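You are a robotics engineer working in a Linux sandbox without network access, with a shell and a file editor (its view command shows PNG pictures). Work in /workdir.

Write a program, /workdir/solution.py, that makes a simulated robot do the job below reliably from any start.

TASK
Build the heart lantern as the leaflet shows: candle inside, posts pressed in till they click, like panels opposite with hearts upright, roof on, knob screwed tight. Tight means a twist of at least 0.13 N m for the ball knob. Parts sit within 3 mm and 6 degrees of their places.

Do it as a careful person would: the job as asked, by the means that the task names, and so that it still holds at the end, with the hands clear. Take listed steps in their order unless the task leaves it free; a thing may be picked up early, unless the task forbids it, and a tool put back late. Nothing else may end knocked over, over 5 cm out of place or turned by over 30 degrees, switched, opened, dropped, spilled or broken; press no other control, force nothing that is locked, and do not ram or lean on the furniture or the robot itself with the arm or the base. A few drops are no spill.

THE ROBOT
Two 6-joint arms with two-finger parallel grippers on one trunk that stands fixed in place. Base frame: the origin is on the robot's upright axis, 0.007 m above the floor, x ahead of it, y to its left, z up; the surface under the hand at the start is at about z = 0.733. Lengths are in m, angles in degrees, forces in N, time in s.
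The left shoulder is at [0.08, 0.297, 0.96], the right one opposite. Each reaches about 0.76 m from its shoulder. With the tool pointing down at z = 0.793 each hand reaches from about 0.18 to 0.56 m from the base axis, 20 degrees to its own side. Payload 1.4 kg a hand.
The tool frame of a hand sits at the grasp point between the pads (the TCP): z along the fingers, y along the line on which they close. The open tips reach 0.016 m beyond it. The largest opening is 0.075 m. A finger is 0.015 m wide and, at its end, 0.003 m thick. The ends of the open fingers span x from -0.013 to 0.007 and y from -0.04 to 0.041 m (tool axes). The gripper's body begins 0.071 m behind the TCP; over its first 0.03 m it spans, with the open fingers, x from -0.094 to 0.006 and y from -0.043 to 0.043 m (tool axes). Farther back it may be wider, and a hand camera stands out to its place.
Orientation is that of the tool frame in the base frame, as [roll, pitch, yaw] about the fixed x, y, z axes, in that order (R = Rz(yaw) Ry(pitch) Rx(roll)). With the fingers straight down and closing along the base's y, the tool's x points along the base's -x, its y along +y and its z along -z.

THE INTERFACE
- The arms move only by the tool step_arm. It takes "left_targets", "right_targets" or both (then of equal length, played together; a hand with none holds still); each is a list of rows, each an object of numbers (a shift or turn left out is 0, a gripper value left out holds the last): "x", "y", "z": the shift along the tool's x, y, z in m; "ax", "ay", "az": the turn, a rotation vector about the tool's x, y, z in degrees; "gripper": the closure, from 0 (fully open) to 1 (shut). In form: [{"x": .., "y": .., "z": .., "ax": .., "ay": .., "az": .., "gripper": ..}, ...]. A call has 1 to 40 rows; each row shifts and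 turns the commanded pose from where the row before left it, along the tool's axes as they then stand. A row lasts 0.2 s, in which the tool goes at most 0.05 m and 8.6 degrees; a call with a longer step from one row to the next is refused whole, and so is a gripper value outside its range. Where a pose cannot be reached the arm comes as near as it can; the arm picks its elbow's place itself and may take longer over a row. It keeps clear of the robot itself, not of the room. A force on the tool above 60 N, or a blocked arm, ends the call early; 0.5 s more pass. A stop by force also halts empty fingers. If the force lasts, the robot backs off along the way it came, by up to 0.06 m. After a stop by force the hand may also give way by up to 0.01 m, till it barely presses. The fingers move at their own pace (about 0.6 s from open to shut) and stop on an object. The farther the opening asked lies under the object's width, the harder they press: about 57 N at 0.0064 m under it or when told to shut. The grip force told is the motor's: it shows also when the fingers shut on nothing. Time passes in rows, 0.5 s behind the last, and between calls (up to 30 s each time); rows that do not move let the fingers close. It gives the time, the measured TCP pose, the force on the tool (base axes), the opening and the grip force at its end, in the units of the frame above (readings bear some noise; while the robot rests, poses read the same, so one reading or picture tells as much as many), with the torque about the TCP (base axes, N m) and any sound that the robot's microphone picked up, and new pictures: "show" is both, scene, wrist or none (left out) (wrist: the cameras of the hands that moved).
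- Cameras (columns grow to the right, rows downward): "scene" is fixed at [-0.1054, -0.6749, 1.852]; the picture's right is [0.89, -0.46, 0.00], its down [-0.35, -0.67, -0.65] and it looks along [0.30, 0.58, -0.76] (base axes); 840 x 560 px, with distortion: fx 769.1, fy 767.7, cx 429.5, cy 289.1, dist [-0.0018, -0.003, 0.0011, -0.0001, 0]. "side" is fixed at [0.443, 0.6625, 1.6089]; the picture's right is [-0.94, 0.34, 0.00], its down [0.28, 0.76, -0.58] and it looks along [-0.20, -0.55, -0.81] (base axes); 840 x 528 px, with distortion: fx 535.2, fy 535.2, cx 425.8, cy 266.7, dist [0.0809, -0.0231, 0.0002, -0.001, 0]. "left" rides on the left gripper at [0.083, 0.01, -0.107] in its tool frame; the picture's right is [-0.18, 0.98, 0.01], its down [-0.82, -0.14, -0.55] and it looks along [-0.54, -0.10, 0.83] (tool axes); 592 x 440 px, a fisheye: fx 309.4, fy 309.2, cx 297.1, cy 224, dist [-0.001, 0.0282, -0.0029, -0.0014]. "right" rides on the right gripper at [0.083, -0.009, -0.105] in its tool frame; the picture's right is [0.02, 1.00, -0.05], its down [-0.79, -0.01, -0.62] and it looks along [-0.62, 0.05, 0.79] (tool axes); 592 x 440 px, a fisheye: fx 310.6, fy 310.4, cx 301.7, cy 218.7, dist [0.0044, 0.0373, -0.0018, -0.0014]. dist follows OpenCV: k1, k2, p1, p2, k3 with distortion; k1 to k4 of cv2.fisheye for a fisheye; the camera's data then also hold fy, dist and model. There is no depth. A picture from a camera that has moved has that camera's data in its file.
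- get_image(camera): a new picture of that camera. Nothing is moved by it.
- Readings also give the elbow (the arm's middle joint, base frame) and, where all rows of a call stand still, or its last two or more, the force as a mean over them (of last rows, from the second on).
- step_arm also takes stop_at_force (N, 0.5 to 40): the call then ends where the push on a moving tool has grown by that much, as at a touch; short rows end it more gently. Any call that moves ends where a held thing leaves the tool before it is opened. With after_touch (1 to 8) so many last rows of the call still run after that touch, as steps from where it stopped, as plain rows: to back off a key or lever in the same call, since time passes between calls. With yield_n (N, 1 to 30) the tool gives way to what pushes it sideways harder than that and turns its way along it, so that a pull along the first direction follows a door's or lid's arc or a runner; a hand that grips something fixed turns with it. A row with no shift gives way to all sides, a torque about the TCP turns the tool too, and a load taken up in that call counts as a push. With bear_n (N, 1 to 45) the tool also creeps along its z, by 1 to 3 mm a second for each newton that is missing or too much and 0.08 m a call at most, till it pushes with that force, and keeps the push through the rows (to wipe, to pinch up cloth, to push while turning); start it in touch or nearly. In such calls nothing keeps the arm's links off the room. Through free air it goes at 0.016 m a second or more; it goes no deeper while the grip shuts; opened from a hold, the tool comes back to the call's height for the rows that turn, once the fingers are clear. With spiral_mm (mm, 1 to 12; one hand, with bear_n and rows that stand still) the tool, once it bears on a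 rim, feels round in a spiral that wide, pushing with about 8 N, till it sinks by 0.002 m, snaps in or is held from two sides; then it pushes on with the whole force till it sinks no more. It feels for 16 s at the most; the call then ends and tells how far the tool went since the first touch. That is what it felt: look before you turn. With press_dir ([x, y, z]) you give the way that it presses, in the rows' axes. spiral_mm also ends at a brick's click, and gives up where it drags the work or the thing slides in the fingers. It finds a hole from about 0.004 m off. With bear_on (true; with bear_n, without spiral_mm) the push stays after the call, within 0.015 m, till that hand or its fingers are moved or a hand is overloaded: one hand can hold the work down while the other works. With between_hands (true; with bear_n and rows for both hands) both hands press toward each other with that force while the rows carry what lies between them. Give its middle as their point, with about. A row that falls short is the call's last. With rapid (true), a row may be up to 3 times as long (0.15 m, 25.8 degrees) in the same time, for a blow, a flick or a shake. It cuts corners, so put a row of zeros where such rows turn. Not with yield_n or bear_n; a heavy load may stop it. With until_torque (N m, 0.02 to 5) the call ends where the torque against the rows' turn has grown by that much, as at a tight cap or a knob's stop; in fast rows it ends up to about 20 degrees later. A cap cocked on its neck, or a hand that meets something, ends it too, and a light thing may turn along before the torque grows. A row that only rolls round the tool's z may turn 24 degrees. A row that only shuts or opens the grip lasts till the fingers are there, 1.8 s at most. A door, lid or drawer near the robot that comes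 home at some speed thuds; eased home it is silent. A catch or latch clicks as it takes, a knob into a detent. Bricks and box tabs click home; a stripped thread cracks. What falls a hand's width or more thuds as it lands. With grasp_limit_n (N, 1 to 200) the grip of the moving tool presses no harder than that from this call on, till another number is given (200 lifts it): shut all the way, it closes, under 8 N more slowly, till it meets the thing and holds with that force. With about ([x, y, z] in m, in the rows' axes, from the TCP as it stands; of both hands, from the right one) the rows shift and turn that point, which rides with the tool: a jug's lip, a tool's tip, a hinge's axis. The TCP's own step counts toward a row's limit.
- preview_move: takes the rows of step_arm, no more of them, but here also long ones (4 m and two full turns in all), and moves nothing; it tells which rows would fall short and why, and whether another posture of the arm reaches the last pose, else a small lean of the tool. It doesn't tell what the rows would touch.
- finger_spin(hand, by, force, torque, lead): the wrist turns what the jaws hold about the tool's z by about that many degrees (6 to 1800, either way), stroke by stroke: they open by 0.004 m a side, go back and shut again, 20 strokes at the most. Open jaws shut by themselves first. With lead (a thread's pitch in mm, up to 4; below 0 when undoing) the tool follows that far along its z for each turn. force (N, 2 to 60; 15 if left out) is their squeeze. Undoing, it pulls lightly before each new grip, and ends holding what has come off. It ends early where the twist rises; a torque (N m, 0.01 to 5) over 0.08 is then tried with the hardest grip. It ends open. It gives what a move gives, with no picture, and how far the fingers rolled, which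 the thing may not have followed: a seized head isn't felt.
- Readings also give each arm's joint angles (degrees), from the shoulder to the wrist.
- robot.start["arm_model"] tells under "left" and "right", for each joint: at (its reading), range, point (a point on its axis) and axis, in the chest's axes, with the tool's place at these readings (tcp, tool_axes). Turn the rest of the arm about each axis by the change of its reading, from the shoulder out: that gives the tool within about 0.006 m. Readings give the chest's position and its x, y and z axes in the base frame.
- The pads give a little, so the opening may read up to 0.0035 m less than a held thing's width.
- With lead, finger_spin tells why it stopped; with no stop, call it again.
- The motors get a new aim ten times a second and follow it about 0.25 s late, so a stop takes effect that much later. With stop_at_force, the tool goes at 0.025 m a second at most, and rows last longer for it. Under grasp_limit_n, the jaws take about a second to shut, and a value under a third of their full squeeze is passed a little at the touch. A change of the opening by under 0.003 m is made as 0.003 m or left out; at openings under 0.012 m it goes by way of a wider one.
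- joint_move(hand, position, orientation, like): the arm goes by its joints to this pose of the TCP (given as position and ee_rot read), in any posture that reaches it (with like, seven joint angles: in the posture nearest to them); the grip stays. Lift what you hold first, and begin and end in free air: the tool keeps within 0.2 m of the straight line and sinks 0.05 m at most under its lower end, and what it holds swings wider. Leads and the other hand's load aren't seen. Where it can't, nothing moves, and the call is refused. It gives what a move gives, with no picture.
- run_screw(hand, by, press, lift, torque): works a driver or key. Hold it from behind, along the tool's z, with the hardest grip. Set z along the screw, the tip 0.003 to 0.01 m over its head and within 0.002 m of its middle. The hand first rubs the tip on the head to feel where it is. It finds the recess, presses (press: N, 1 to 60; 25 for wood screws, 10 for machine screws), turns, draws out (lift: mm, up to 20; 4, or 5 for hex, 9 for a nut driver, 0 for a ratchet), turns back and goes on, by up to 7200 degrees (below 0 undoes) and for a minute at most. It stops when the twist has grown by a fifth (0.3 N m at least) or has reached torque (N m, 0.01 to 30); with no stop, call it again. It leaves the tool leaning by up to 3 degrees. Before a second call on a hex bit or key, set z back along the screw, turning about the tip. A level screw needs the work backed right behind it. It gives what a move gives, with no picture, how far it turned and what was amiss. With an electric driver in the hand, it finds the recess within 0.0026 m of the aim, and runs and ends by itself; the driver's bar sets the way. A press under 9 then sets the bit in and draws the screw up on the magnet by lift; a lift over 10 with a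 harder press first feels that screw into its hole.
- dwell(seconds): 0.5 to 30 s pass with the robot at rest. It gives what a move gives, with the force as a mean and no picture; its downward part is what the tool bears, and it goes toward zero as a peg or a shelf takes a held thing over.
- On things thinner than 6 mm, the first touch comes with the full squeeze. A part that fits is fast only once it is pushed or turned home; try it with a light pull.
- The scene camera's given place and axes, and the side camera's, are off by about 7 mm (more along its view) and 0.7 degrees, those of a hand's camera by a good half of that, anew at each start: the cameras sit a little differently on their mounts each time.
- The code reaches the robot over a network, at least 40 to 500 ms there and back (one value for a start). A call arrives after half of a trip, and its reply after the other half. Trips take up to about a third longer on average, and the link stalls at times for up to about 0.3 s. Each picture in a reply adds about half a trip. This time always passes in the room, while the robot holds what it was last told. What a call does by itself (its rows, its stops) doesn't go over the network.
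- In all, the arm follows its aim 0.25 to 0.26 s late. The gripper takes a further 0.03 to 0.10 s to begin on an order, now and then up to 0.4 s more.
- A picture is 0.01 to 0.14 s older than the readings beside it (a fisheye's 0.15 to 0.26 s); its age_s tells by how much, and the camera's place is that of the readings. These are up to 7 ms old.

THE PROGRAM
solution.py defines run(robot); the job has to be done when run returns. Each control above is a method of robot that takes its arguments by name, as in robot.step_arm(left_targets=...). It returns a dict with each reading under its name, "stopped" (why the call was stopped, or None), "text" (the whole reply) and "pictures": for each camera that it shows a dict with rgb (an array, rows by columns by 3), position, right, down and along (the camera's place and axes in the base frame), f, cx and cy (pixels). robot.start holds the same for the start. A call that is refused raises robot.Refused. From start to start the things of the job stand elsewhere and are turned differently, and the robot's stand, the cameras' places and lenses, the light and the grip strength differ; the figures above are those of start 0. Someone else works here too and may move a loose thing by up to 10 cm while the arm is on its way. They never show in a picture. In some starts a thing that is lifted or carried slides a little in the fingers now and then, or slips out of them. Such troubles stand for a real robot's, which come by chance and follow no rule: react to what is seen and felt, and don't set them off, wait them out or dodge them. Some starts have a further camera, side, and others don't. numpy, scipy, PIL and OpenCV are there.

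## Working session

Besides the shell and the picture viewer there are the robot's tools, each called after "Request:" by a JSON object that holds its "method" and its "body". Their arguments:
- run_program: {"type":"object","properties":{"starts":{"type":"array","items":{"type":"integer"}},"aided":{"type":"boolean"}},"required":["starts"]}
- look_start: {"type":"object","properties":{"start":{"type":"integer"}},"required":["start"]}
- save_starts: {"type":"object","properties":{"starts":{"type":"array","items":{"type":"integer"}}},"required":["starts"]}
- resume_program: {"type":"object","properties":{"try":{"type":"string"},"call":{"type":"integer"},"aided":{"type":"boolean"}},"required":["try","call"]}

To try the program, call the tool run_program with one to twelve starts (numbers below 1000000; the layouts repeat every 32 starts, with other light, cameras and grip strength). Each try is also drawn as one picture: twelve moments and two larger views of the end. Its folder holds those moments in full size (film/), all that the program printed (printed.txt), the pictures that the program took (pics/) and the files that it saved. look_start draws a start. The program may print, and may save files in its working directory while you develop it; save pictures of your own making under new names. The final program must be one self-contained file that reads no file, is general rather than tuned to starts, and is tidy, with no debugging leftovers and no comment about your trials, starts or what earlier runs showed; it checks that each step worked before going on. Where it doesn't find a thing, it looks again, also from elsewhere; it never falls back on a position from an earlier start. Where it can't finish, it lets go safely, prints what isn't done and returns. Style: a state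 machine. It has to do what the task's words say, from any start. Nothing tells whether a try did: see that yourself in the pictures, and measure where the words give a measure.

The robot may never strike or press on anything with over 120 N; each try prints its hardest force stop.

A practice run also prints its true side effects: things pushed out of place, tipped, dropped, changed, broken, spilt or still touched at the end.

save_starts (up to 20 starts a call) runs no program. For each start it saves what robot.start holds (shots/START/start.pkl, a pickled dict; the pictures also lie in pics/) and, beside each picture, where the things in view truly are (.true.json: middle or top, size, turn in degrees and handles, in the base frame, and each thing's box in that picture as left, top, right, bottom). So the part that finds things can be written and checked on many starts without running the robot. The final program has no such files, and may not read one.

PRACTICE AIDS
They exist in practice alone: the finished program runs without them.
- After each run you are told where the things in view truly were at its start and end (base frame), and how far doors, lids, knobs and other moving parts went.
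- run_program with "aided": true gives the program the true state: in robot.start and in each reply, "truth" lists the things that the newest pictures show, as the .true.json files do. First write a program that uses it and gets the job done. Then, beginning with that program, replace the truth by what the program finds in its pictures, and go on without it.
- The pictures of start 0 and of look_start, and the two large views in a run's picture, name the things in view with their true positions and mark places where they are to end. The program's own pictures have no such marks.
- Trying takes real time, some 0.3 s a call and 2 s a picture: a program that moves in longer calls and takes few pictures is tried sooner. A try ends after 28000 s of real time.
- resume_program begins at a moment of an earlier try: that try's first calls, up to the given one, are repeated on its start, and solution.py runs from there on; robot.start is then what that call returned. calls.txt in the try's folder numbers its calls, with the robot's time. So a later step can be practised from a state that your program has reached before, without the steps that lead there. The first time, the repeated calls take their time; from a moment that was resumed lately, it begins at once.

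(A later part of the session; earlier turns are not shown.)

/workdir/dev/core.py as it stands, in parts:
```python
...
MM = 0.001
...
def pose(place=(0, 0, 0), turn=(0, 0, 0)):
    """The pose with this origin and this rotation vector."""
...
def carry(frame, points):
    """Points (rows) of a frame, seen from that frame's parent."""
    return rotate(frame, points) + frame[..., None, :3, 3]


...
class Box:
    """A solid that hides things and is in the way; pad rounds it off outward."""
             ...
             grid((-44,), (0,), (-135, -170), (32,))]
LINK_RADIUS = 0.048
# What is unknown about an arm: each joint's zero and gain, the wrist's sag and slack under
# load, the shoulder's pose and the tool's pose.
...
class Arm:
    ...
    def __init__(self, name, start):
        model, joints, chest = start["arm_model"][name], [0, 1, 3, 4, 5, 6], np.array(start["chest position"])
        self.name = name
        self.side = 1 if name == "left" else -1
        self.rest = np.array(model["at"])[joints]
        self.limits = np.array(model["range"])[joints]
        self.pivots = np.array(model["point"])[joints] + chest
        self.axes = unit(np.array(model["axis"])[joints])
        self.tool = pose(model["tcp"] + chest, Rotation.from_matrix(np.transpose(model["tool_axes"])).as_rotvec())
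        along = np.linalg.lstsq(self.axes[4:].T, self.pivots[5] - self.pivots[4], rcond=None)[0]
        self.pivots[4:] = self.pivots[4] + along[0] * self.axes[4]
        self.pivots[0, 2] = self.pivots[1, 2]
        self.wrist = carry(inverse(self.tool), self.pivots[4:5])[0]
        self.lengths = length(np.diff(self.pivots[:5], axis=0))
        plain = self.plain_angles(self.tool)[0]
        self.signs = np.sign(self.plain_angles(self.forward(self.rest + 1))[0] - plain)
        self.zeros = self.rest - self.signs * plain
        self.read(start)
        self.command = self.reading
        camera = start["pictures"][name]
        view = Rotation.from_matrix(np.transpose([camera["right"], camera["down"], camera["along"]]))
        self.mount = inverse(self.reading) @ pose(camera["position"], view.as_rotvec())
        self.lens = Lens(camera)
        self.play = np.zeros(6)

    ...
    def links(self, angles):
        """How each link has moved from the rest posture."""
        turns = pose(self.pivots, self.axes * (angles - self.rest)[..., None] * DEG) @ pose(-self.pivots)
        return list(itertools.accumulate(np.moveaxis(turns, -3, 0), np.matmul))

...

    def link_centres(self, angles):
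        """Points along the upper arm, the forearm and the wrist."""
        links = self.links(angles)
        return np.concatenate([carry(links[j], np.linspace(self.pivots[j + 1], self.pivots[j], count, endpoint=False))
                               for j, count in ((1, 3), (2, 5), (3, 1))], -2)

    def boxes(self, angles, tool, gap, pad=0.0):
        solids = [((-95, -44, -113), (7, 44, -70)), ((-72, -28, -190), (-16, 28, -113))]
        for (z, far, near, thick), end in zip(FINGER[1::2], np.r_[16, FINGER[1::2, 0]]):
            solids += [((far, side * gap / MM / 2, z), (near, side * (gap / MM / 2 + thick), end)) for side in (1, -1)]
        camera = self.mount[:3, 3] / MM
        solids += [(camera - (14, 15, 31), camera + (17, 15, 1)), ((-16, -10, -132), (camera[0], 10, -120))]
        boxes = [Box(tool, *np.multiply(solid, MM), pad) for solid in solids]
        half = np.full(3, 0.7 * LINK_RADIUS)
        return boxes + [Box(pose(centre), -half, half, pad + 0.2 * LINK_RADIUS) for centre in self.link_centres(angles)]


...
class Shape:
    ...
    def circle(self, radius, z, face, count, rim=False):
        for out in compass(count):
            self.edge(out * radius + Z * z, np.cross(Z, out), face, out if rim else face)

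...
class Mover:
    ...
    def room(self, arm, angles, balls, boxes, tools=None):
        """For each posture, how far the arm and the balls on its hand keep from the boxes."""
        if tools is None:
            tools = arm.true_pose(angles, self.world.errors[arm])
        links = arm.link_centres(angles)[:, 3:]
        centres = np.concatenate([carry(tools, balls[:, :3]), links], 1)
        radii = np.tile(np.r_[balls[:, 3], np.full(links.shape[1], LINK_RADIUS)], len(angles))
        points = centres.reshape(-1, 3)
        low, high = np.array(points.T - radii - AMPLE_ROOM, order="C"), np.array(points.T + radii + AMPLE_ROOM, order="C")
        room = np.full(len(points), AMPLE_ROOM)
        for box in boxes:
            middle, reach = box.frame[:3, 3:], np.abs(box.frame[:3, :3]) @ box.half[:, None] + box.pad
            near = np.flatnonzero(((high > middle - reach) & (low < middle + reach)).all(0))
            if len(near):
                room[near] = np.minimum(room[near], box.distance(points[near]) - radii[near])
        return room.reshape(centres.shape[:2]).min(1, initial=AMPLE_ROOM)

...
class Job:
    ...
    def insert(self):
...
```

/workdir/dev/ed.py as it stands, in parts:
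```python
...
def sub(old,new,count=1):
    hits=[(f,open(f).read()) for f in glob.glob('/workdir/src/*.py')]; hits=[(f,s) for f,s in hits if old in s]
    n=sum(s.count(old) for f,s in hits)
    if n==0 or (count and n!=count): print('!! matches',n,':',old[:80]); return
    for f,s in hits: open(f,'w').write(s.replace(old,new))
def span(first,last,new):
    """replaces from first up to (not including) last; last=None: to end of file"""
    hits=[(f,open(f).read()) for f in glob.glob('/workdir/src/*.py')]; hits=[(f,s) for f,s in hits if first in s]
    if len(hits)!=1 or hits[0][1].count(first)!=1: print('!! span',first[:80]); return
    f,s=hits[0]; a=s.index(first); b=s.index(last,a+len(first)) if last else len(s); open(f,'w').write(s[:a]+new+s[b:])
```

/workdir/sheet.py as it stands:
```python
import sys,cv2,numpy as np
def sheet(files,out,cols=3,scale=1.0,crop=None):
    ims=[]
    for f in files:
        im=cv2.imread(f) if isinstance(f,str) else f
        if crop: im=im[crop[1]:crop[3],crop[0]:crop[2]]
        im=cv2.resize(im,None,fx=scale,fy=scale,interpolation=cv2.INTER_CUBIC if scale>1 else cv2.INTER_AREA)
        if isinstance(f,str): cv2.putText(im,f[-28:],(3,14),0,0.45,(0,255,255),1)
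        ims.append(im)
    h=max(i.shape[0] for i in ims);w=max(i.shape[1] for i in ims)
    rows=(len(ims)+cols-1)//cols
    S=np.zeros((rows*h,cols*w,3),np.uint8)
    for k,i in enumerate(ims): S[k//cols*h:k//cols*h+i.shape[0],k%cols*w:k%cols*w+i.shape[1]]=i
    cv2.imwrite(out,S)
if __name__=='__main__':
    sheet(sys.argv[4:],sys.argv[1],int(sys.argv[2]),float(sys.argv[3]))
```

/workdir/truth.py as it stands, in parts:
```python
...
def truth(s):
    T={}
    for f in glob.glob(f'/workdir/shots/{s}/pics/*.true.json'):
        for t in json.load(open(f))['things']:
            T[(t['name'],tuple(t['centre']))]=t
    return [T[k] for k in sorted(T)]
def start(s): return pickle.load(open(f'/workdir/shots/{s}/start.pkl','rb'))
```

```bash
cd /workdir && cat src/65_plan.py
```

```text
# ---------------------------------------------------------------- planning

ORDER = ((CANDLE,), (POST,), PANELS, (ROOF,), (KNOB,))
HOVER = 0.025
WALL_TOP = BASE_TOP - TENON + POST_TOP
FIRST_STROKE = 60  # degrees by which the knob is turned onto its thread before it is let go
HOPELESS = -10.0  # the merit of a step that cannot be made; an easy one has about 0
DETOUR = 1.2  # the merit that setting a thing down on the way has to gain


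class Handling:
    """How a kind of part is held and where it goes, in mm.

    grip: the height on the part at which the pads hold it; pad: the x and z of that point in tool
    axes; width: what the fingers close on; slack: how much wider they open; hover: how far over its
    grasp the hand is clear of the part; clear: the lift that frees it from where it stands;
    tilts: how far the hand may lean on it, back and forward; seat: its first place in the base;
    count: its places, each a quarter turn on; depth: how far it slides into them; foot: the half
    size of what enters first; push: the force in N with which it may have to be pressed there.
    """

    def __init__(self, grip, pad, width, slack, hover, clear, tilts, seat=(0, 0, 0), count=1, depth=0, foot=(0, 0),
                 push=0):
        self.grip, self.pad, self.width, self.slack, self.hover, self.clear = grip, pad, width, slack, hover, clear
        self.seat, self.count, self.depth, self.foot, self.push = seat, count, depth, foot, push
        self.tilts = np.arange(tilts[0], tilts[1] + 1, 5.0)

    def opening(self, scale):
        return min((self.width * scale + self.slack) * MM, FULL_GAP)


HANDLING = {
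    BASE: Handling(RING_TOP - 1.5, (0.5, 13), 2 * RING_RADIUS, 20, 35, 20, (-15, 35), foot=(BASE_HALF, BASE_HALF)),
    CANDLE: Handling(42, (-3, 3), 44, 22, 68, 25, (-180, 175), (0, 0, BASE_TOP + 1), 1, 6, (16, 16)),
    POST: Handling(118, (-1, 0), 20, 18, 45, 30, (-120, 120), (SOCKET_SPAN, SOCKET_SPAN, BASE_TOP - TENON), 4, TENON,
                   (6, 6), push=21),
    PINK_PANEL: Handling(106, (0, 0), 4, 16, 42, 40, (-60, 60), (0, SOCKET_SPAN, BASE_TOP), 4, WALL_TOP - BASE_TOP, (44, 2)),
    ROOF: Handling(54, (-2, 6), 36, 22, 45, 25, (-20, 45), (0, 0, WALL_TOP - SKIRT), 1, SKIRT, (66, 66)),
    KNOB: Handling(KNOB_MIDDLE, (-2.5, 7.5), 30, 18, 42, 25, (-180, 175), (0, 0, WALL_TOP - SKIRT + THREAD_TOP), 1,
                   STUD_TOP - THREAD_TOP, (8, 8)),
}
HANDLING[GREY_PANEL] = HANDLING[PINK_PANEL]
# A post that slides in the pads before it clicks is held with its top against the palm.
PALM = Handling(POST_TOP, (-20, -65), 20, 20, 100, 0, (5, 25), push=51)


def like_turns(shape):
    """The turns about a part's axis that leave it looking the same."""
    return turned(Z, np.arange(0, 360, shape.period or 15))


class Place:
    """Where a part is to go: a numbered seat (its pose counts from the base), or a spot on the table."""

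    def __init__(self, frame, depth=0.0, seat=None):
        self.frame, self.depth, self.seat = frame, depth, seat


class Step:
    """One part's way to a place; grasp is the tool's pose on the part."""

    def __init__(self, world, part, arm, grasp, place, merit, handling):
        self.handling = handling
        self.world, self.part, self.arm, self.grasp, self.place, self.merit = world, part, arm, grasp, place, merit
        self.width, self.opening = handling.width * world.scale * MM, handling.opening(world.scale)
        self.hover, self.clear = handling.hover * MM, handling.clear * MM
        self.corners = grid((1, -1), (1, -1), (0,)) * (*handling.foot, 0) * world.scale * MM

    def goal(self, height=0.0):
        """The part's pose when it is this high over its place."""
        return raised(self.world.locate(self.place), height)

    def tool(self, height=0.0):
        """The tool's pose that takes the held part there."""
        return self.goal(height) @ inverse(self.part.pose)


class Planner:
    """Chooses arms, grasps and places that can be reached with room to spare."""

    def __init__(self, world, mover):
        self.world, self.mover = world, mover

    def grasps(self, shape, handling):
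        """The tool's poses on a part, by turn and tilt."""
        x, z = handling.pad
        return (like_turns(shape)[:, None] @ pose(Z * handling.grip * self.world.scale * MM)
                @ pointing(0, handling.tilts) @ pose((-x * MM, 0, -z * MM)))

    def ease(self, part, frame, rise=0.0, boxes=(), handling=None):
        """By arm, turn and tilt: how easily a hand holds the part at this pose, and gets clear above it."""
        world, handling = self.world, handling or HANDLING[part.shape]
        grasps = self.grasps(part.shape, handling)
        tools = (frame @ grasps).reshape(-1, 4, 4)
        boxes = self.mover.obstacles(but=[part]) + list(boxes)
        eases = np.full((2, len(tools)), HOPELESS)
        for ease, arm in zip(eases, world.arms):
            balls = arm.hand_balls(handling.opening(world.scale))
            balls = balls[balls[:, 2] < (handling.pad[1] - 8) * MM] if part.shape in (BASE, KNOB) else balls
            alive = np.flatnonzero((lean(tools) > 115) & (arm.solve(tools)[1] > -12))
            ease[alive] = 0
            for height in (max(handling.hover * MM, rise + HOVER), 0):
                if len(alive):
                    lifted = raised(tools[alive], height)
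                    angles, margins = arm.solve(world.reading_for(arm, lifted, rounds=1))
                    room, within = np.zeros(len(alive)), margins > 2
                    room[within] = self.mover.room(arm, angles[within], balls, boxes, lifted[within])
                    here = -np.maximum(1 - margins / 12, 0) ** 2 - 2 * np.maximum(1 - room / 0.012, 0) ** 2
                    ease[alive] = np.minimum(ease[alive], np.where(room > MM, here, HOPELESS))
                    alive = alive[room > MM]
        return eases.reshape(2, *grasps.shape[:2])

    def place_ease(self, part, place, boxes=(), handling=None):
        """The same at a place, with the turning or pressing that is to be done there."""
        frame, handling = self.world.locate(place), handling or HANDLING[part.shape]
        eases = self.ease(part, frame, place.depth, boxes, handling)
        if place.seat is not None and part.shape is KNOB:
            strokes = np.minimum.accumulate([np.roll(eases, count, 1) for count in range(10)])
            return strokes[FIRST_STROKE // 15] + 0.1 * strokes.mean(0)
        if place.seat is not None and handling.push:
            tools = frame @ self.grasps(part.shape, handling)
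            for arm, ease in zip(self.world.arms, eases):
                alive = ease > HOPELESS
                for share in (0.7, 1) if alive.any() else ():
                    ease[alive] -= 0.02 * handling.push * ~self.mover.bearable(arm, tools[alive], share * handling.push)
        return eases

    def step(self, part, pick, place, ease, handling=None):
        """The best step for a part, given how easily it is picked and how easily it is placed."""
        handling = handling or HANDLING[part.shape]
        merits = pick.max(1) + ease.max(1) - np.minimum(((handling.tilts - 15) / 60) ** 2, 1)
        side, tilt = np.unravel_index(merits.argmax(), merits.shape)
        first, second = pick[side, :, tilt].argmax(), ease[side, :, tilt].argmax()
        place = Place(place.frame @ like_turns(part.shape)[second - first], place.depth, place.seat)
        return Step(self.world, part, self.world.arms[side], self.grasps(part.shape, handling)[first, tilt], place,
                    max(merits.max(), HOPELESS), handling)

    def palm_step(self, post):
        place = Place(post.pose, 0, post.seat)
        ease = self.place_ease(post, place, handling=PALM)
        step = self.step(post, ease, place, ease, PALM)
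        if step.merit == HOPELESS:
            raise Setback("no arm can press the post with its palm")
        say('PLAN palm', step.arm.name, 'seat', place.seat, 'tilt', round(180 - lean(step.grasp)), round(step.merit, 2))
        return step

    def seats(self, shape):
        handling, size = HANDLING[shape], self.world.scale * MM
        return [Place(turned(Z, 90 * seat) @ pose(np.multiply(handling.seat, size)), handling.depth * size, seat)
                for seat in range(handling.count)]

    def free_seats(self, parts):
        return [place for place in self.seats(parts[0].shape) if all(part.seat != place.seat for part in parts)]

    def schemes(self, parts, picks, crowded=False):
        """Each way to share out the free seats among the loose parts, like parts opposite, as a list of steps.

        If crowded, each seat is rated as if it were the last one to be filled.
        """
        world, places, steps = self.world, self.free_seats(parts), {}
        loose = [part for part in parts if part.seat is None]
        for place in places:
            boxes = [box for other in places if crowded and other is not place
                     for box in world.part_boxes(loose[0], world.locate(other))]
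            ease = self.place_ease(loose[0], place, boxes)
            steps.update({(part, place.seat): self.step(part, picks[part], place, ease) for part in loose})
        for seats in itertools.permutations(place.seat for place in places):
            shapes = {part.seat: part.shape for part in parts} | {seat: part.shape for part, seat in zip(loose, seats)}
            if all(shapes[seat] is shapes[(seat + 2) % len(parts)] for seat in seats):
                yield [steps[pair] for pair in zip(loose, seats)]

    def free_spots(self, part, radius, count):
        """Spots on the board near the robot, some way apart, where a part of this radius has room."""
        world = self.world
        spots = TABLE + Z * world.level
        inside = world.board.half[:2] - np.abs(carry(world.board.inward, spots)[:, :2])
        spots = spots[(inside.min(1) > radius) & (spots[:, 0] > 0.2 + radius)]
        room = np.min([box.distance(spots * (1, 1, 0) + Z * box.frame[2, 3]) for other in world.known() if other is not part
                       for box in world.part_boxes(other, world.place(other))[:1]], 0) - radius
        spots, room = spots[room > 0.025], room[room > 0.025]
        chosen = []
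        for spot in spots[np.argsort(length(spots[:, :2] - (0.3, 0.05)) - 2 * np.minimum(room, 0.07))]:
            if len(chosen) < count and all(length(spot - other) > 0.06 for other in chosen):
                chosen.append(spot)
        return chosen

    def prospects(self, picks):
        """The summed merit of all steps, with the base where it is now taken to be."""
        total = 0
        for shapes in ORDER:
            parts = self.world.kind(*shapes)
            merit = max(sum(step.merit for step in scheme) for scheme in self.schemes(parts, picks))
            if len(parts) == 1 and merit < -DETOUR:
                merit = max(merit, self.place_ease(parts[0], self.seats(shapes[0])[0]).max() - DETOUR)
            total += merit
        return total

    def base_step(self):
        """A step that takes the empty base to where it is much easier to build on, or None."""
        world, base = self.world, self.world.base
        picks = {part: self.ease(part, part.pose) for part in world.parts if part.shape in HANDLING}
        stand, best, best_merit = base.pose, None, self.prospects(picks) + 2 * DETOUR
        say('PROSPECTS', round(best_merit - 2 * DETOUR, 1))
        for spot in self.free_spots(base, 1.2 * BASE_HALF * world.scale * MM, 5):
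            for yaw in (0, 22.5, 45, 67.5):
                place = Place(pose(spot) @ turned(Z, yaw))
                if best_merit < -DETOUR:
                    step = self.step(base, picks[base], place, self.place_ease(base, place))
                    base.pose = place.frame
                    merit = 3 * step.merit + self.prospects(picks)
                    base.pose = stand
                    if merit > best_merit:
                        best, best_merit = step, merit
        say('   best', round(best_merit, 1))
        return best

    def slots(self, part):
        """The places in the rack for this kind of part."""
        rack, size = self.world.rack(part), self.world.scale * MM
        if rack is None:
            return []
        pitch, floor, depth = (60, 9, TENON) if part.shape is POST else (55, 8, 20)
        frames = rack.pose @ pose(grid(np.arange(-1.5, 2) * pitch, (0,), (floor,)) * size) @ turned(Z, 90)
        return [Place(frame, depth * size) for frame in frames]

    def wobbly(self, part):
        """Whether it is a panel that stands on its edge outside the slots, where a jolt would topple it."""
        return part.shape in PANELS and all(length((slot.frame - part.pose)[:3, 3]) > 0.015 for slot in self.slots(part))

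    def resting_places(self, part):
        """Where a part can be set down to be taken anew."""
        if part.shape in (POST, *PANELS):
            others = [other for other in self.world.known() if other not in (part, self.world.rack(part))]
            return [slot for slot in self.slots(part)
                    if all(length((slot.frame - self.world.place(other))[:3, 3]) > 0.02 for other in others)]
        radius = 0.095 if part.shape is ROOF else 0.035
        return [Place(pose(spot) @ turned(Z, yaw)) for spot in self.free_spots(part, radius, 8)
                for yaw in range(0, part.shape.period or 1, 30)]

    def stroke(self, knob):
        """The arm, and the tool's poses on the knob, for the longest easy clockwise stroke."""
        ease, tilts = self.ease(knob, self.world.place(knob)), HANDLING[KNOB].tilts
        runs = np.minimum.accumulate([np.roll(ease, count, 1) for count in range(13)])
        merits = runs + np.log(np.arange(13) + 0.01)[:, None, None, None] - np.abs(tilts - 11) / 10
        count, side, first, tilt = np.unravel_index(merits.argmax(), merits.shape)
        say('STROKE', side, 15 * count, tilts[tilt], runs[count, side, first, tilt])
        return self.world.arms[side], self.grasps(KNOB, HANDLING[KNOB])[first, tilt], 15 * count

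    def next_step(self, parts):
        """The easiest next step for parts of one kind, such that the others can follow."""
        picks = {part: self.ease(part, part.pose) for part in parts if part.seat is None}
        options = []
        for now, last in zip(self.schemes(parts, picks), self.schemes(parts, picks, crowded=len(picks) > 1)):
            total = sum(step.merit for step in now + last)
            options += [(total + step.merit - late.merit + 2 * self.wobbly(step.part)
                         + HOPELESS * (step.merit == HOPELESS), step) for step, late in zip(now, last)]
        best = max(options, key=lambda option: option[0])[1]
        part, best_merit = best.part, best.merit + DETOUR
        if best_merit < 0:
            final = self.place_ease(part, best.place)
            for place in self.resting_places(part):
                ease = self.place_ease(part, place)
                step = self.step(part, picks[part], place, ease)
                merit = step.merit + self.step(part, ease, place, final).merit
                if merit > best_merit:
                    best, best_merit = step, merit
        if best.merit == HOPELESS:
            raise Setback(f"no arm can bring the {part.shape.name} to its place")
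        say('PLAN', part.shape.name, best.arm.name, 'seat', best.place.seat, 'tilt', round(180 - lean(best.grasp)), round(best.merit, 2))
        return best
```

```bash
cd /workdir && cat src/70_job.py; cat build.py dev/hook.py dev/x.py dev/ed.py dev/brief.py dev/cmp.py
```

```text
# ---------------------------------------------------------------- the job

# Where the left hand surveys the table from (the right one mirrors it): x, y, z, heading, tilt, roll.
LOOKOUTS = ((0.26, 0.30, 1.00, 0, 4, 0), (0.33, 0.42, 0.99, -40, 22, 15), (0.46, 0.30, 0.99, -15, 22, -25),
            (0.44, 0.16, 0.98, -60, 20, 35), (0.36, 0.03, 1.00, -35, 18, -30), (0.24, 0.06, 0.98, 10, 8, -35),
            (0.27, 0.17, 1.03, -35, 12, 0), (0.27, 0.30, 1.00, -40, 28, 0))
SINK = 2.5 * MM  # a part that sinks this far below the mouth of its place has gone in


class Job:
    def __init__(self, robot):
        self.arms = [Arm(name, robot.start) for name in ("left", "right")]
        self.world = World(self.arms)
        self.mover = Mover(robot, self.world)
        self.planner = Planner(self.world, self.mover)
        self.step = None

    def tour(self):
        moments = []
        for arm in self.arms:
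            for x, y, z, yaw, tilt, roll in LOOKOUTS:
                self.mover.travel(arm, pose((x, y * arm.side, z)) @ pointing(yaw * arm.side, tilt)
                                  @ turned(Z, roll * arm.side))
                moments.append(self.mover.snapshot(arm))
            self.mover.rest(arm)
        return moments

    def digest(self, moments):
        world = self.world
        for arm in self.arms:
            calibrate_camera(arm, [moment.pictures[0] for moment in moments if moment.pictures[0].arm is arm])
        world.calibrate(moments)
        world.find_board(moments)
        near = TABLE[world.board.distance(TABLE + Z * world.level) < 0.04]
        for part in world.parts[1:]:
            world.find(part, moments, near) or world.find(part, moments)
        world.fit(moments, (6, 5, 4, 3, 2, 2))
        world.level = world.base.pose[2, 3]

    def look(self, *parts):
        """Looks with both hand cameras; the given parts have to be about where they are thought to be."""
        watched = {}
        for part in parts:
            turns = part.shape is not KNOB
            if part.holder in self.arms:
                watched[part] = spread((1, 0.1, 1), np.multiply((0.1, 1, 0.1), turns), -part.pose[:3, 3])
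            elif part is self.world.base:
                watched[part] = spread((1.5, 1.5, 0.1), (0.01, 0.01, 1))
            else:
                watched[part] = spread((1, 1, 0.5), np.multiply((0.5, 0.5, 1.5), turns))
        missing = self.world.update(self.mover.snapshot(*self.arms), watched)
        if missing:
            raise Setback(f"the {missing[0].shape.name} is not where it was")

    def look_at_work(self):
        self.look(self.step.part, *[self.world.base] * (self.step.place.seat is not None))

    def shut(self, arm, part):
        self.mover.grip(arm, 0)
        say('   gap', arm.gap, round(HANDLING[part.shape].width * self.world.scale, 1), ROBOT.last[arm.name+'_finger_force'])
        if not -5 < arm.gap / MM - HANDLING[part.shape].width * self.world.scale < 3:
            raise Setback(f"the fingers did not close on the {part.shape.name}")

    # -- states: each returns the next one

    def survey(self):
        self.digest(self.tour())
        say('SURVEY', round(self.world.scale, 3), [(p.shape.name, round(p.score, 2)) for p in self.world.parts[1:] if p.score < .5])
        self.step = self.planner.base_step()
        return self.reach if self.step else self.choose

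    def choose(self):
        for shapes in ORDER:
            parts = self.world.kind(*shapes)
            for part in parts:
                if part.seat is not None and not part.fast:
                    if part.shape is KNOB:
                        return self.set_on
                    self.step = self.planner.palm_step(part)
                    return self.reach
            if any(part.seat is None for part in parts):
                self.step = self.planner.next_step(parts)
                return self.reach
        return None

    def reach(self):
        step, mover = self.step, self.mover
        mover.grip(step.arm, step.opening)
        mover.travel(step.arm, raised(self.world.place(step.part) @ step.grasp, step.hover))
        self.look(step.part)
        return self.take

    def take(self):
        step, mover, world = self.step, self.mover, self.world
        arm, part = step.arm, step.part
        mover.approach(arm, raised(world.place(part) @ step.grasp, step.hover), 2 * MM)
        for _ in range(3):
            mover.approach(arm, world.place(part) @ step.grasp, 1.2 * MM)
            self.look(part)
            slip = offset(pose(), inverse(world.hand(arm)) @ world.place(part) @ step.grasp)
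            say('   slip', mmdeg(slip).round(1))
            if length(slip[:3] * (0.6, 1, 0.6)) < 2 * MM:
                break
        self.shut(arm, part)
        if step.handling is PALM:
            mover.text = ""
            return self.press
        held = nudged(pose(), slip * (1, 0, 1, 0, 1, 0)) @ inverse(step.grasp)
        turns = np.multiply((0.4, 1, 0.5), part.shape is not KNOB)
        world.put(part, held, spread((1, 0.4, 1), turns, -held[:3, 3]), arm)
        mover.lift(arm, step.clear)
        self.look(part)
        return self.line_up

    def line_up(self):
        step, mover = self.step, self.mover
        depth = step.place.depth
        mover.travel(step.arm, step.tool(depth + HOVER))
        tools = step.tool(np.array([depth + HOVER, 0, depth]))
        if step.part.shape is KNOB:
            tools = np.r_[step.goal() @ turned(Z, (-30, -FIRST_STROKE)) @ inverse(step.part.pose), tools]
        mover.watch(step.arm, carry(step.goal(depth), step.corners), tools)
        self.look_at_work()
        mover.approach(step.arm, step.tool(depth + 8 * MM), 1.5 * MM, step.part.pose[:3, 3])
        self.look_at_work()
        return self.insert

    def insert(self):
        step, mover = self.step, self.mover
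        part, depth, aside = step.part, step.place.depth, np.zeros(3)
        mover.text = ""
        for attempt in itertools.count(1) if depth else ():
            mover.slide(part, pose(aside) @ step.goal(depth - SINK), LIGHT_TOUCH)
            miss = offset(step.goal(depth), self.world.place(part))
            say('   PECK', mmdeg(miss).round(1))
            if miss[2] < -SINK:
                break
            aside[:2] -= 0.4 * miss[:2]
            mover.slide(part, step.goal(depth + 8 * MM))
            if attempt == 8:
                raise Setback(f"the {part.shape.name} does not go in")
            self.look_at_work()
        mover.slide(part, step.goal(), LIGHT_TOUCH)
        say('   down', mmdeg(offset(step.goal(), self.world.place(part))).round(1))
        if step.place.seat is None:
            return self.release
        return {POST: self.press, KNOB: self.start_thread}.get(part.shape, self.release)

    def press(self):
        step, mover, world = self.step, self.mover, self.world
        arm, other, touch = step.arm, mover.other(step.arm), step.arm.reading
        force = 3
        while ("snap" not in mover.text and force < step.handling.push
               and mover.bearable(arm, touch, [force + 3], mover.arm_boxes(other, other.angles))):
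            mover.follow(arm, world.command_for(arm, touch, force + np.arange(1, 4)))
            force += 3
            say('      ', force, arm.force, mmdeg(offset(touch, arm.reading)).round(1))
        say('   pressed', force, 'snap' in mover.text)
        mover.follow(arm, world.command_for(arm, touch, np.arange(force, 2, -3)))
        step.part.fast = "snap" in mover.text
        return self.release

    def start_thread(self):
        step, world = self.step, self.world
        tools = step.goal() @ turned(Z, -np.arange(0, FIRST_STROKE + 1, 3)) @ inverse(step.part.pose)
        self.mover.follow(step.arm, world.command_for(step.arm, world.reading_for(step.arm, tools), 1.5))
        return self.release

    def release(self):
        step, mover, world = self.step, self.mover, self.world
        arm, part = step.arm, step.part
        mover.follow(arm, [arm.reading] * 2)
        holder = None if step.place.seat is None else world.base
        frame = inverse(holder.pose) @ world.place(part) if holder else world.place(part)
        if part.shape in (BASE, KNOB):
            frame = pose((*frame[:2, 3], step.place.frame[2, 3])) @ turned(Z, heading(frame))
        world.put(part, frame, spread(1, {BASE: (0, 0, 1), KNOB: 0}.get(part.shape, 1)), holder)
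        mover.grip(arm, step.opening)
        mover.lift(arm, step.hover + 0.01)
        self.look_at_work()
        say('   SITS', mmdeg(offset(step.place.frame, part.pose)))
        part.seat = step.place.seat
        mover.rest(mover.other(arm))
        mover.rest(arm)
        return self.choose

    def set_on(self):
        knob, = self.world.kind(KNOB)
        arm, grasp, sweep = self.stroke = self.planner.stroke(knob)
        frame, handling = self.world.place(knob), HANDLING[KNOB]
        self.mover.grip(arm, handling.opening(self.world.scale))
        self.mover.travel(arm, raised(frame @ grasp, handling.hover * MM))
        self.mover.watch(arm, carry(frame, compass(4) * 0.015), frame @ turned(Z, np.linspace(-sweep, 0, 7)) @ grasp)
        self.look(self.world.base, *self.world.kind(ROOF, KNOB))
        self.twists = []
        return self.screw

    def screw(self):
        mover, world = self.mover, self.world
        (arm, grasp, sweep), (roof, knob) = self.stroke, world.kind(ROOF, KNOB)

        def readings(angles):
            return world.reading_for(arm, world.place(knob) @ turned(Z, -np.asarray(angles)) @ grasp)

        mover.approach(arm, world.place(knob) @ grasp, 1.5 * MM)
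        self.look(world.base, roof, knob)
        say('   knob on roof', (inverse(roof.pose) @ knob.pose)[:3, 3] / world.scale / MM - Z * ROOF_TOP, 'base', heading(world.base.pose).round(1))
        mover.approach(arm, world.place(knob) @ grasp, 1 * MM)
        self.shut(arm, knob)
        angle, twist, log = 0, 0, []
        while angle < sweep and twist < 0.31:
            way = np.linspace(angle, min(angle + (15 if twist < 0.15 else 3), sweep), 4)[1:]
            mover.follow(arm, world.command_for(arm, readings(way), 1.5 if twist < 0.15 else 4))
            angle = way[-1]
            twist = arm.torque[2]
            log.append(f'{twist * 100:.0f}')
            twist = abs(twist)
        say('   twist', *log)
        self.twists.append(twist)
        mover.follow(arm, [arm.reading] * 2)
        mover.grip(arm, HANDLING[KNOB].opening(world.scale))
        if twist >= 0.31 or len(self.twists) * sweep > 3600:
            mover.lift(arm, HANDLING[KNOB].hover * MM)
            self.look(world.base, roof, knob)
            say('   knob on roof', (inverse(roof.pose) @ knob.pose)[:3, 3] / world.scale / MM - Z * ROOF_TOP, 'base', heading(world.base.pose).round(1))
            mover.rest(mover.other(arm))
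            mover.rest(arm)
            knob.fast = True
            return self.choose
        mover.follow(arm, readings(np.linspace(angle, 0, int(angle / 6) + 2)))
        return self.screw


def run(robot):
    job = Job(robot)
    state = job.survey
    while state:
        state = state()
import glob,sys
s='\n\n'.join(open(f).read() for f in sorted(glob.glob('/workdir/src/*.py')))
open('/workdir/dev/core.py','w').write(s+"\n"+open('/workdir/dev/hook.py').read())
if sys.argv[1:]==['clean']: open('/workdir/solution.py','w').write(s)
elif sys.argv[1:]!=['core']: open('/workdir/solution.py','w').write(s+"\n"+open('/workdir/dev/hook.py').read()+''.join('\n'+open(f).read() for f in sys.argv[1:]))
# ======== development only
import pickle, os, time, io, traceback
cv2.setNumThreads(1)
np.set_printoptions(precision=2,suppress=True,linewidth=200)
_G=globals()
class _P(pickle.Pickler):
    def persistent_id(s,o):
        if isinstance(o,Rec): return 'ROBOT'
        if isinstance(o,Shape) or (isinstance(o,type) and o.__module__==Job.__module__ and _G.get(o.__name__) is o):
            return [k for k,v in _G.items() if v is o][0]
class _U(pickle.Unpickler):
    def persistent_load(s,k): return _G.get(k)
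def dump(o,f):
    with open(f,'wb') as h: _P(h).dump(o)
def load(f): return _U(open(f,'rb')).load()
def say(*a):
    import re
    t=' '.join(map(str,a)); t=re.sub(r'-?0\.(?!\d)','0',re.sub(r'(?<=\S) +',' ',t).replace('[ ','[').replace(' ]',']'))
    with open('dbg.txt','a') as f: print(ROBOT.n,t,file=f)
class Rec:
    def __init__(s,robot):
        s.r=robot; s.start=robot.start; s.Refused=robot.Refused; s.n=0; s.f=open('log.pkl','wb'); s.truth=robot.start.get('truth'); s.keep('start',{},s.start)
    def keep(s,name,k,r):
        pickle.dump((name,k,{**r,'pictures':{c:{a:b for a,b in p.items() if a!='rgb'} for c,p in r.get('pictures',{}).items()}}),s.f); s.f.flush()
    def __getattr__(s,name):
        def f(**k):
            s.n+=1
            try: r=getattr(s.r,name)(**k)
            except s.Refused as e: say('REFUSED',name,e); s.keep(name,k,{}); raise
            s.keep(name,k,r); s.last=r
            if r.get('truth'): s.truth=r['truth']
            if r['stopped']: say('STOP',r['stopped'])
            for l in r['text'].split('\n'):
                if 'sound' in l or 'heard' in l or 'microph' in l: say('SOUND',l)
            return r
        return f
def overlay(world,moment,picture,z=2):
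    cam=world.hand(picture.arm,moment)@picture.arm.mount; boxes=world.blockers(moment)
    im=cv2.resize(picture.rgb[:,:,::-1],None,fx=z,fy=z,interpolation=cv2.INTER_CUBIC)
    for part in world.known():
        P,D,ok=outline(part.shape.edges,world.scale,inverse(cam)@world.place(part,moment)); uv=picture.lens.pixels(P)
        ok=ok&picture.lens.shows(P,uv)&(free_depth(boxes,cam[:3,3],rotate(cam,unit(P)))>length(P)-2*MM)
        for p in uv[ok]: cv2.circle(im,tuple((((p+.5)*z-.5)*16).astype(int)),12,(0,255,255) if part.holder else (0,255,0),-1,cv2.LINE_AA,4)
    return im
def mmdeg(v): return np.r_[v[:3]/MM,v[3:]/DEG].round(2)
_run=run
def run(robot):
    _G['ROBOT']=Rec(robot)
    try: _G['_run'](ROBOT)
    except Exception: say(traceback.format_exc()); print(traceback.format_exc()[-600:])
_update=World.update
def _upd(self,moment,watched):
    old={p:p.pose for p in watched}
    r=_update(self,moment,watched); os.makedirs('dbg',exist_ok=True)
    if 'ROBOT' in _G:
        cv2.imwrite(f'dbg/{ROBOT.n:03d}.jpg',np.hstack([overlay(self,moment,p) for p in moment.pictures]),[1,88])
        say('  look',*[f"{p.shape.name} {np.array(p.score)} {mmdeg(offset(old[p],p.pose)).round(1)}" for p in watched],'MISSING' if r else '')
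    return r
World.update=_upd
def drive(job,state):
    while state:
        job.state=state.__name__; os.makedirs('st',exist_ok=True); dump(job,f'st/{ROBOT.n:03d}_{state.__name__}.pkl'); say('STATE',state.__name__)
        state=state()
def resume(f):
    job=load(f); ROBOT.n=int(os.path.basename(f).split('_')[0]); return job
def _run(robot):
    job=Job(robot); drive(job,job.survey)
import glob
def sub(old,new,count=1):
    hits=[(f,open(f).read()) for f in glob.glob('/workdir/src/*.py')]; hits=[(f,s) for f,s in hits if old in s]
    n=sum(s.count(old) for f,s in hits)
    if n==0 or (count and n!=count): print('!! matches',n,':',old[:80]); return
    for f,s in hits: open(f,'w').write(s.replace(old,new))
def span(first,last,new):
    """replaces from first up to (not including) last; last=None: to end of file"""
    hits=[(f,open(f).read()) for f in glob.glob('/workdir/src/*.py')]; hits=[(f,s) for f,s in hits if first in s]
    if len(hits)!=1 or hits[0][1].count(first)!=1: print('!! span',first[:80]); return
    f,s=hits[0]; a=s.index(first); b=s.index(last,a+len(first)) if last else len(s); open(f,'w').write(s[:a]+new+s[b:])
import sys,glob,re
for d in sorted(glob.glob(f'/workdir/runs/{sys.argv[1]}*'),key=lambda d:int(d.split('start')[-1])):
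    out=[]; L=open(d+'/dbg.txt').read().split('\n'); tw=[l for l in L if ' twist ' in l]
    for l in L:
        w=l.split()
        if len(w)<2: continue
        if w[1]=='PLAN': out.append(f"|{w[0]}:{w[-7][:4]}{w[-6][0].upper()}{w[-2]}"+('relay' if w[-4]=='None' else '')+(f'({w[-1]})' if float(w[-1])<-.8 else ''))
        elif w[1]=='PECK': out.append('.')
        elif w[1]=='pressed': out.append(f"{w[2]}{'' if w[3]=='True' else 'N'} ")
        elif w[1]=='SITS':
            v=[abs(float(x)) for x in re.findall(r'-?[\d.]+',l.split('SITS')[1])]
            if max(v[:3])>2 or max(v[3:5])>2.5: out.append(' '+l.split(None,1)[1])
        elif w[1]=='SURVEY' and len(l)>22: out.append(' '+l)
        elif w[1]=='SOUND' and 'snap' in l: pass
        elif w[1].isupper() and w[1] not in('STATE','SURVEY','PROSPECTS') or 'MISSING' in l: out.append(' <'+l[:int(sys.argv[2]) if sys.argv[2:] else 130]+'>')
        elif not w[0].isdigit() and ('Error' in w[0] or 'Setback' in w[0] or 'NoWay' in w[0]): out.append(' <<'+l[:150]+'>>')
    kn=[l.split('roof')[1] for l in L if 'knob on roof' in l]
    print(d.split('/')[-1],''.join(out),*( [f'x{len(tw)}',tw[-1].split('twist')[1],kn[0],kn[-1]] if tw else []))
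import sys; sys.path.insert(0,'/workdir/dev'); sys.path.insert(0,'/workdir')
from core import *
import core
from truth import truth,start
from sheet import sheet
def tname(t): 
    n=t['name']; return n if 'rack' in n else n.split()[-1]
def tpose(t): return pose([*t['centre'][:2],(t['foot_top_z'][0]*2+t['centre'][2]-t['size'][2]/2)/3])@turned(Z,t['yaw'])
def compare(w,tr):
    out=[]
    for p in w.parts:
        n=p.shape.name; k=n if 'rack' in n else n.split()[-1]; c=[tpose(t) for t in tr if tname(t)==k]
        sc=getattr(p,'score',1)
        if p.pose is None: out.append(f'{n} {sc:.2f} MISSING'); continue
        if not c: out.append(f'{n} {sc:.2f} ?'); continue
        T=min(c,key=lambda T:length(T[:3,3]-p.pose[:3,3])); d=(p.pose[:3,3]-T[:3,3])/MM; per=p.shape.period
        if p is w.base: d0=d
        else: d=d-d0
        out.append(f"{n[:6]} {sc:.2f} ({d[0]:.0f},{d[1]:.0f},{d[2]:.0f}|{((heading(p.pose)-heading(T)+per/2)%per-per/2) if per else 0:.0f},{lean(p.pose):.1f})")
    return ' '.join(out).replace('-0,','0,').replace('-0|','0|')
def calls(d):
    f=open(d+'/log.pkl','rb'); L=[]
    while True:
        try: L.append(pickle.load(f))
        except EOFError: return L
import glob
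from PIL import Image
def state_at(d,n):
    return load([f for f in sorted(glob.glob(d+'/st/*.pkl')) if int(f.split('/')[-1].split('_')[0])<=n][-1])
def pic_at(d,n,L):
    fs=sorted((f for f in glob.glob(d+'/pics/*.png') if '/000_' not in f),key=lambda f:int(f.split('/')[-1].split('_')[0]))
    return np.array(Image.open(fs[sum(c[0]=='get_image' for c in L[:n])]).convert('RGB'))
def moment_at(d,n,j,L):
    """the look that ended with call n"""
    for a in j.arms: a.read(L[n-2][2])
    return Moment(j.arms,[Picture(a,pic_at(d,n-1+k,L)) for k,a in enumerate(j.arms)])
```

```bash
cd /workdir && cat truth.py t24.py && python3 -c "
from truth import truth
import collections
for s in (0,6,14,23):
    print(s,[(t['name'],[round(v,2) for v in t['centre']],[round(v,2) for v in t['size']]) for t in truth(s) if not any(k in t['name'] for k in ('post','panel','roof','candle','base'))])
" && python3 -c "
from sheet import sheet
import glob
sheet([glob.glob(f'/workdir/shots/{s}/pics/*scene.png')[0] for s in (6,14,23,24,38,55)],'/workdir/v/a.jpg',3,0.6)"
```

```text
import json,glob,pickle,numpy as np
def truth(s):
    T={}
    for f in glob.glob(f'/workdir/shots/{s}/pics/*.true.json'):
        for t in json.load(open(f))['things']:
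            T[(t['name'],tuple(t['centre']))]=t
    return [T[k] for k in sorted(T)]
def start(s): return pickle.load(open(f'/workdir/shots/{s}/start.pkl','rb'))
import sys; sys.path.insert(0,'/workdir/dev')
from cmp import *
class R: pass
def fake(s,seed=0):
    r=R(); r.start=start(s); j=Job(r); w=j.world; tr=truth(s); rng=np.random.default_rng(seed+s)
    by=lambda k:[t for t in tr if tname(t)==k]
    b=by('base')[0]; w.scale=b['size'][0]/.136; w.level=tpose(b)[2,3]
    pools={}
    for p in w.parts:
        n=p.shape.name; k=n if 'rack' in n else n.split()[-1]
        if k not in pools: pools[k]=by(k); rng.shuffle(pools[k])
        if not pools[k]: return None
        p.pose=tpose(pools[k].pop())
        if k=='knob': p.pose[2,3]=w.level
    bd=by('board')
    if not bd: return None
    h=np.r_[bd[0]['size'][:2],0]/2; w.board=Box(pose((*bd[0]['centre'][:2],w.level))@turned(Z,bd[0]['yaw']),-h,h)
    for a in j.arms: w.errors[a]=ERROR_MEAN+ERROR_SIZE*.8*rng.standard_normal(30)*(seed>0)
    return j
if __name__=='__main__':
  for s in eval(sys.argv[1]):
    j=fake(s,int(sys.argv[2])); out=[]
    if j is None: print(s,'incomplete'); continue
    w=j.world; core.say=lambda *a: out.append(str(a[1])) if a[0]!='PLAN' else 0; t=time.time()
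    st=j.planner.base_step(); out.append(f'{time.time()-t:.0f}s')
    if st: out.append(f'MOVE{w.base.pose[:2,3]}>{st.goal()[:2,3]}{st.merit:.1f}'); w.base.pose=st.goal()
    for sh in ORDER:
        for k in range(7):
            parts=w.kind(*sh)
            if all(p.seat is not None for p in parts): break
            try: st=j.planner.next_step(parts)
            except Setback as e: out.append('FAIL-'+sh[0].name); [(setattr(p,'pose',q.frame),setattr(p,'holder',w.base)) for p,q in zip([p for p in parts if p.seat is None],j.planner.free_seats(parts))]; break
            p=st.part; p.pose=st.place.frame; p.seat=st.place.seat; p.holder=None if p.seat is None else w.base
            g=st.grasp; tilt=round(np.arctan2(-g[2,0],-g[2,2])/DEG)
            out.append(f"{'RELAY-' if p.seat is None else ''}{p.shape.name.split()[-1][:2]}{st.arm.name[0].upper()}{tilt}"+(f'({st.merit:.1f})' if st.merit<-.7 else ''))
    print(s,*out,f'{time.time()-t:.0f}s',flush=True)
0 [('ball knob', [0.18, 0.25, 0.76], [0.03, 0.03, 0.03]), ('lantern leaflet', [0.67, 0.23, 0.86], [0.42, 0.19, 0.26]), ('lantern project board', [0.34, 0.17, 0.74], [0.77, 0.34, 0.01])]Traceback (most recent call last):
  File "<string>", line 5, in <module>
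    print(s,[(t['name'],[round(v,2) for v in t['centre']],[round(v,2) for v in t['size']]) for t in truth(s) if not any(k in t['name'] for k in ('post','panel','roof','candle','base'))])
                                                                               ~^^^^^^^^
KeyError: 'size'
```

```bash
cd /workdir && python3 -c "
from truth import truth
import collections
for s in (6,14,23):
    print(s,[(t['name'],[round(v,2) for v in t['centre']],t.get('size')) for t in truth(s) if not any(k in t['name'] for k in ('post','panel','roof','candle','base'))])
" ; python3 -c "
from sheet import sheet
import glob
sheet([glob.glob(f'/workdir/shots/{s}/pics/*scene.png')[0] for s in (6,14,23,24,38,55)],'/workdir/v/a.jpg',3,0.6)"
```

```text
6 [('ball knob', [0.67, -0.23, 0.75], [0.029, 0.029, 0.027]), ('lantern project board', [0.42, 0.06, 0.74], [0.771, 0.352, 0.009]), ('pink t-shirt', [0.46, -0.74, 0.76], None)]
14 [('ball knob', [0.52, -0.39, 0.75], [0.03, 0.03, 0.027]), ('lantern project board', [0.44, -0.01, 0.74], [0.782, 0.349, 0.008])]
23 [('ball knob', [0.61, -0.3, 0.76], [0.031, 0.031, 0.028]), ('lantern project board', [0.42, -0.05, 0.75], [0.773, 0.346, 0.009])]
```

View /workdir/v/a.jpg

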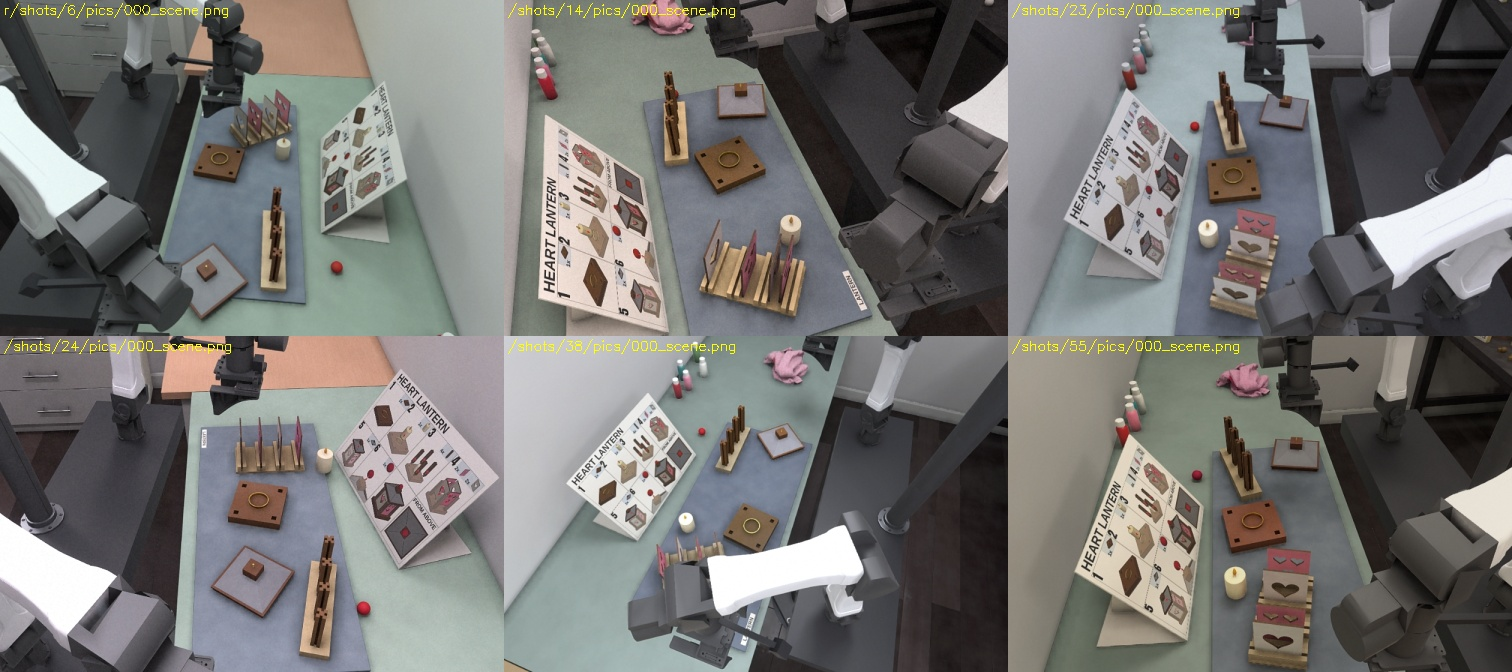

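```bash
cd /workdir && export OMP_NUM_THREADS=1 OPENBLAS_NUM_THREADS=1 && cat > /tmp/e.py <<'EOF'
from ed import *
sub('LINK_RADIUS = 0.048\n','LINK_RADII = np.r_[np.full(9, 48), 38, 37] * MM\n')
span('    def link_centres(self','    def boxes(self','''    def link_centres(self, angles):
        """Points along the upper arm, the forearm, and the wrist with its motor."""
        rows = [np.linspace(self.pivots[j + 1], self.pivots[j], count, endpoint=False) for j, count in ((1, 3), (2, 5))]
        rows.append(self.pivots[4] + np.outer((0, 0.058, 0.086), self.axes[4]))
        return np.concatenate([carry(link, points) for link, points in zip(self.links(angles)[1:], rows)], -2)

''')
sub('''        half = np.full(3, 0.7 * LINK_RADIUS)
        return boxes + [Box(pose(centre), -half, half, pad + 0.2 * LINK_RADIUS) for centre in self.link_centres(angles)]''',
'''        return boxes + [Box(pose(centre), *np.outer((-0.7, 0.7), np.full(3, radius)), pad + 0.2 * radius)
                        for centre, radius in zip(self.link_centres(angles), LINK_RADII)]''')
sub("np.full(links.shape[1], LINK_RADIUS)","LINK_RADII[3:]")
EOF
PYTHONPATH=dev python3 /tmp/e.py; python3 build.py core; cat > /tmp/o.py <<'EOF'
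import sys; sys.path.insert(0,'/workdir/dev')
from cmp import *
class R: pass
ims=[]
for s in (0,1,2,3,5,6,8,14,23):
    r=R(); r.start=start(s); j=Job(r)
    for cn in ('scene','side'):
        c=r.start['pictures'].get(cn)
        if c is None: continue
        Rm=np.array([c['right'],c['down'],c['along']])
        for a in j.arms:
            P=(a.link_centres(a.angles)-c['position'])@Rm.T; uv=P[:,:2]/P[:,2:]*c['f']+(c['cx'],c['cy']); rad=LINK_RADII/P[:,2]*c['f']
            u,v=uv[9].astype(int); H,W=c['rgb'].shape[:2]; m=int(rad[9]*3)
            if not(m<u<W-m and m<v<H-m): continue
            z=330/(2*m); im=cv2.resize(c['rgb'][v-m:v+m,u-m:u+m,::-1],(330,330))
            for p,q in zip(uv,rad): cv2.circle(im,tuple(((p-(u-m,v-m))*z).astype(int)),int(q*z),(0,0,255),1)
            cv2.putText(im,a.name,(5,15),0,.5,(0,255,255)); ims.append(im)
print(len(ims)); cv2.imwrite('v/a.jpg',np.hstack(ims[:4]))
EOF
python3 /tmp/o.py
```

```text
20
```

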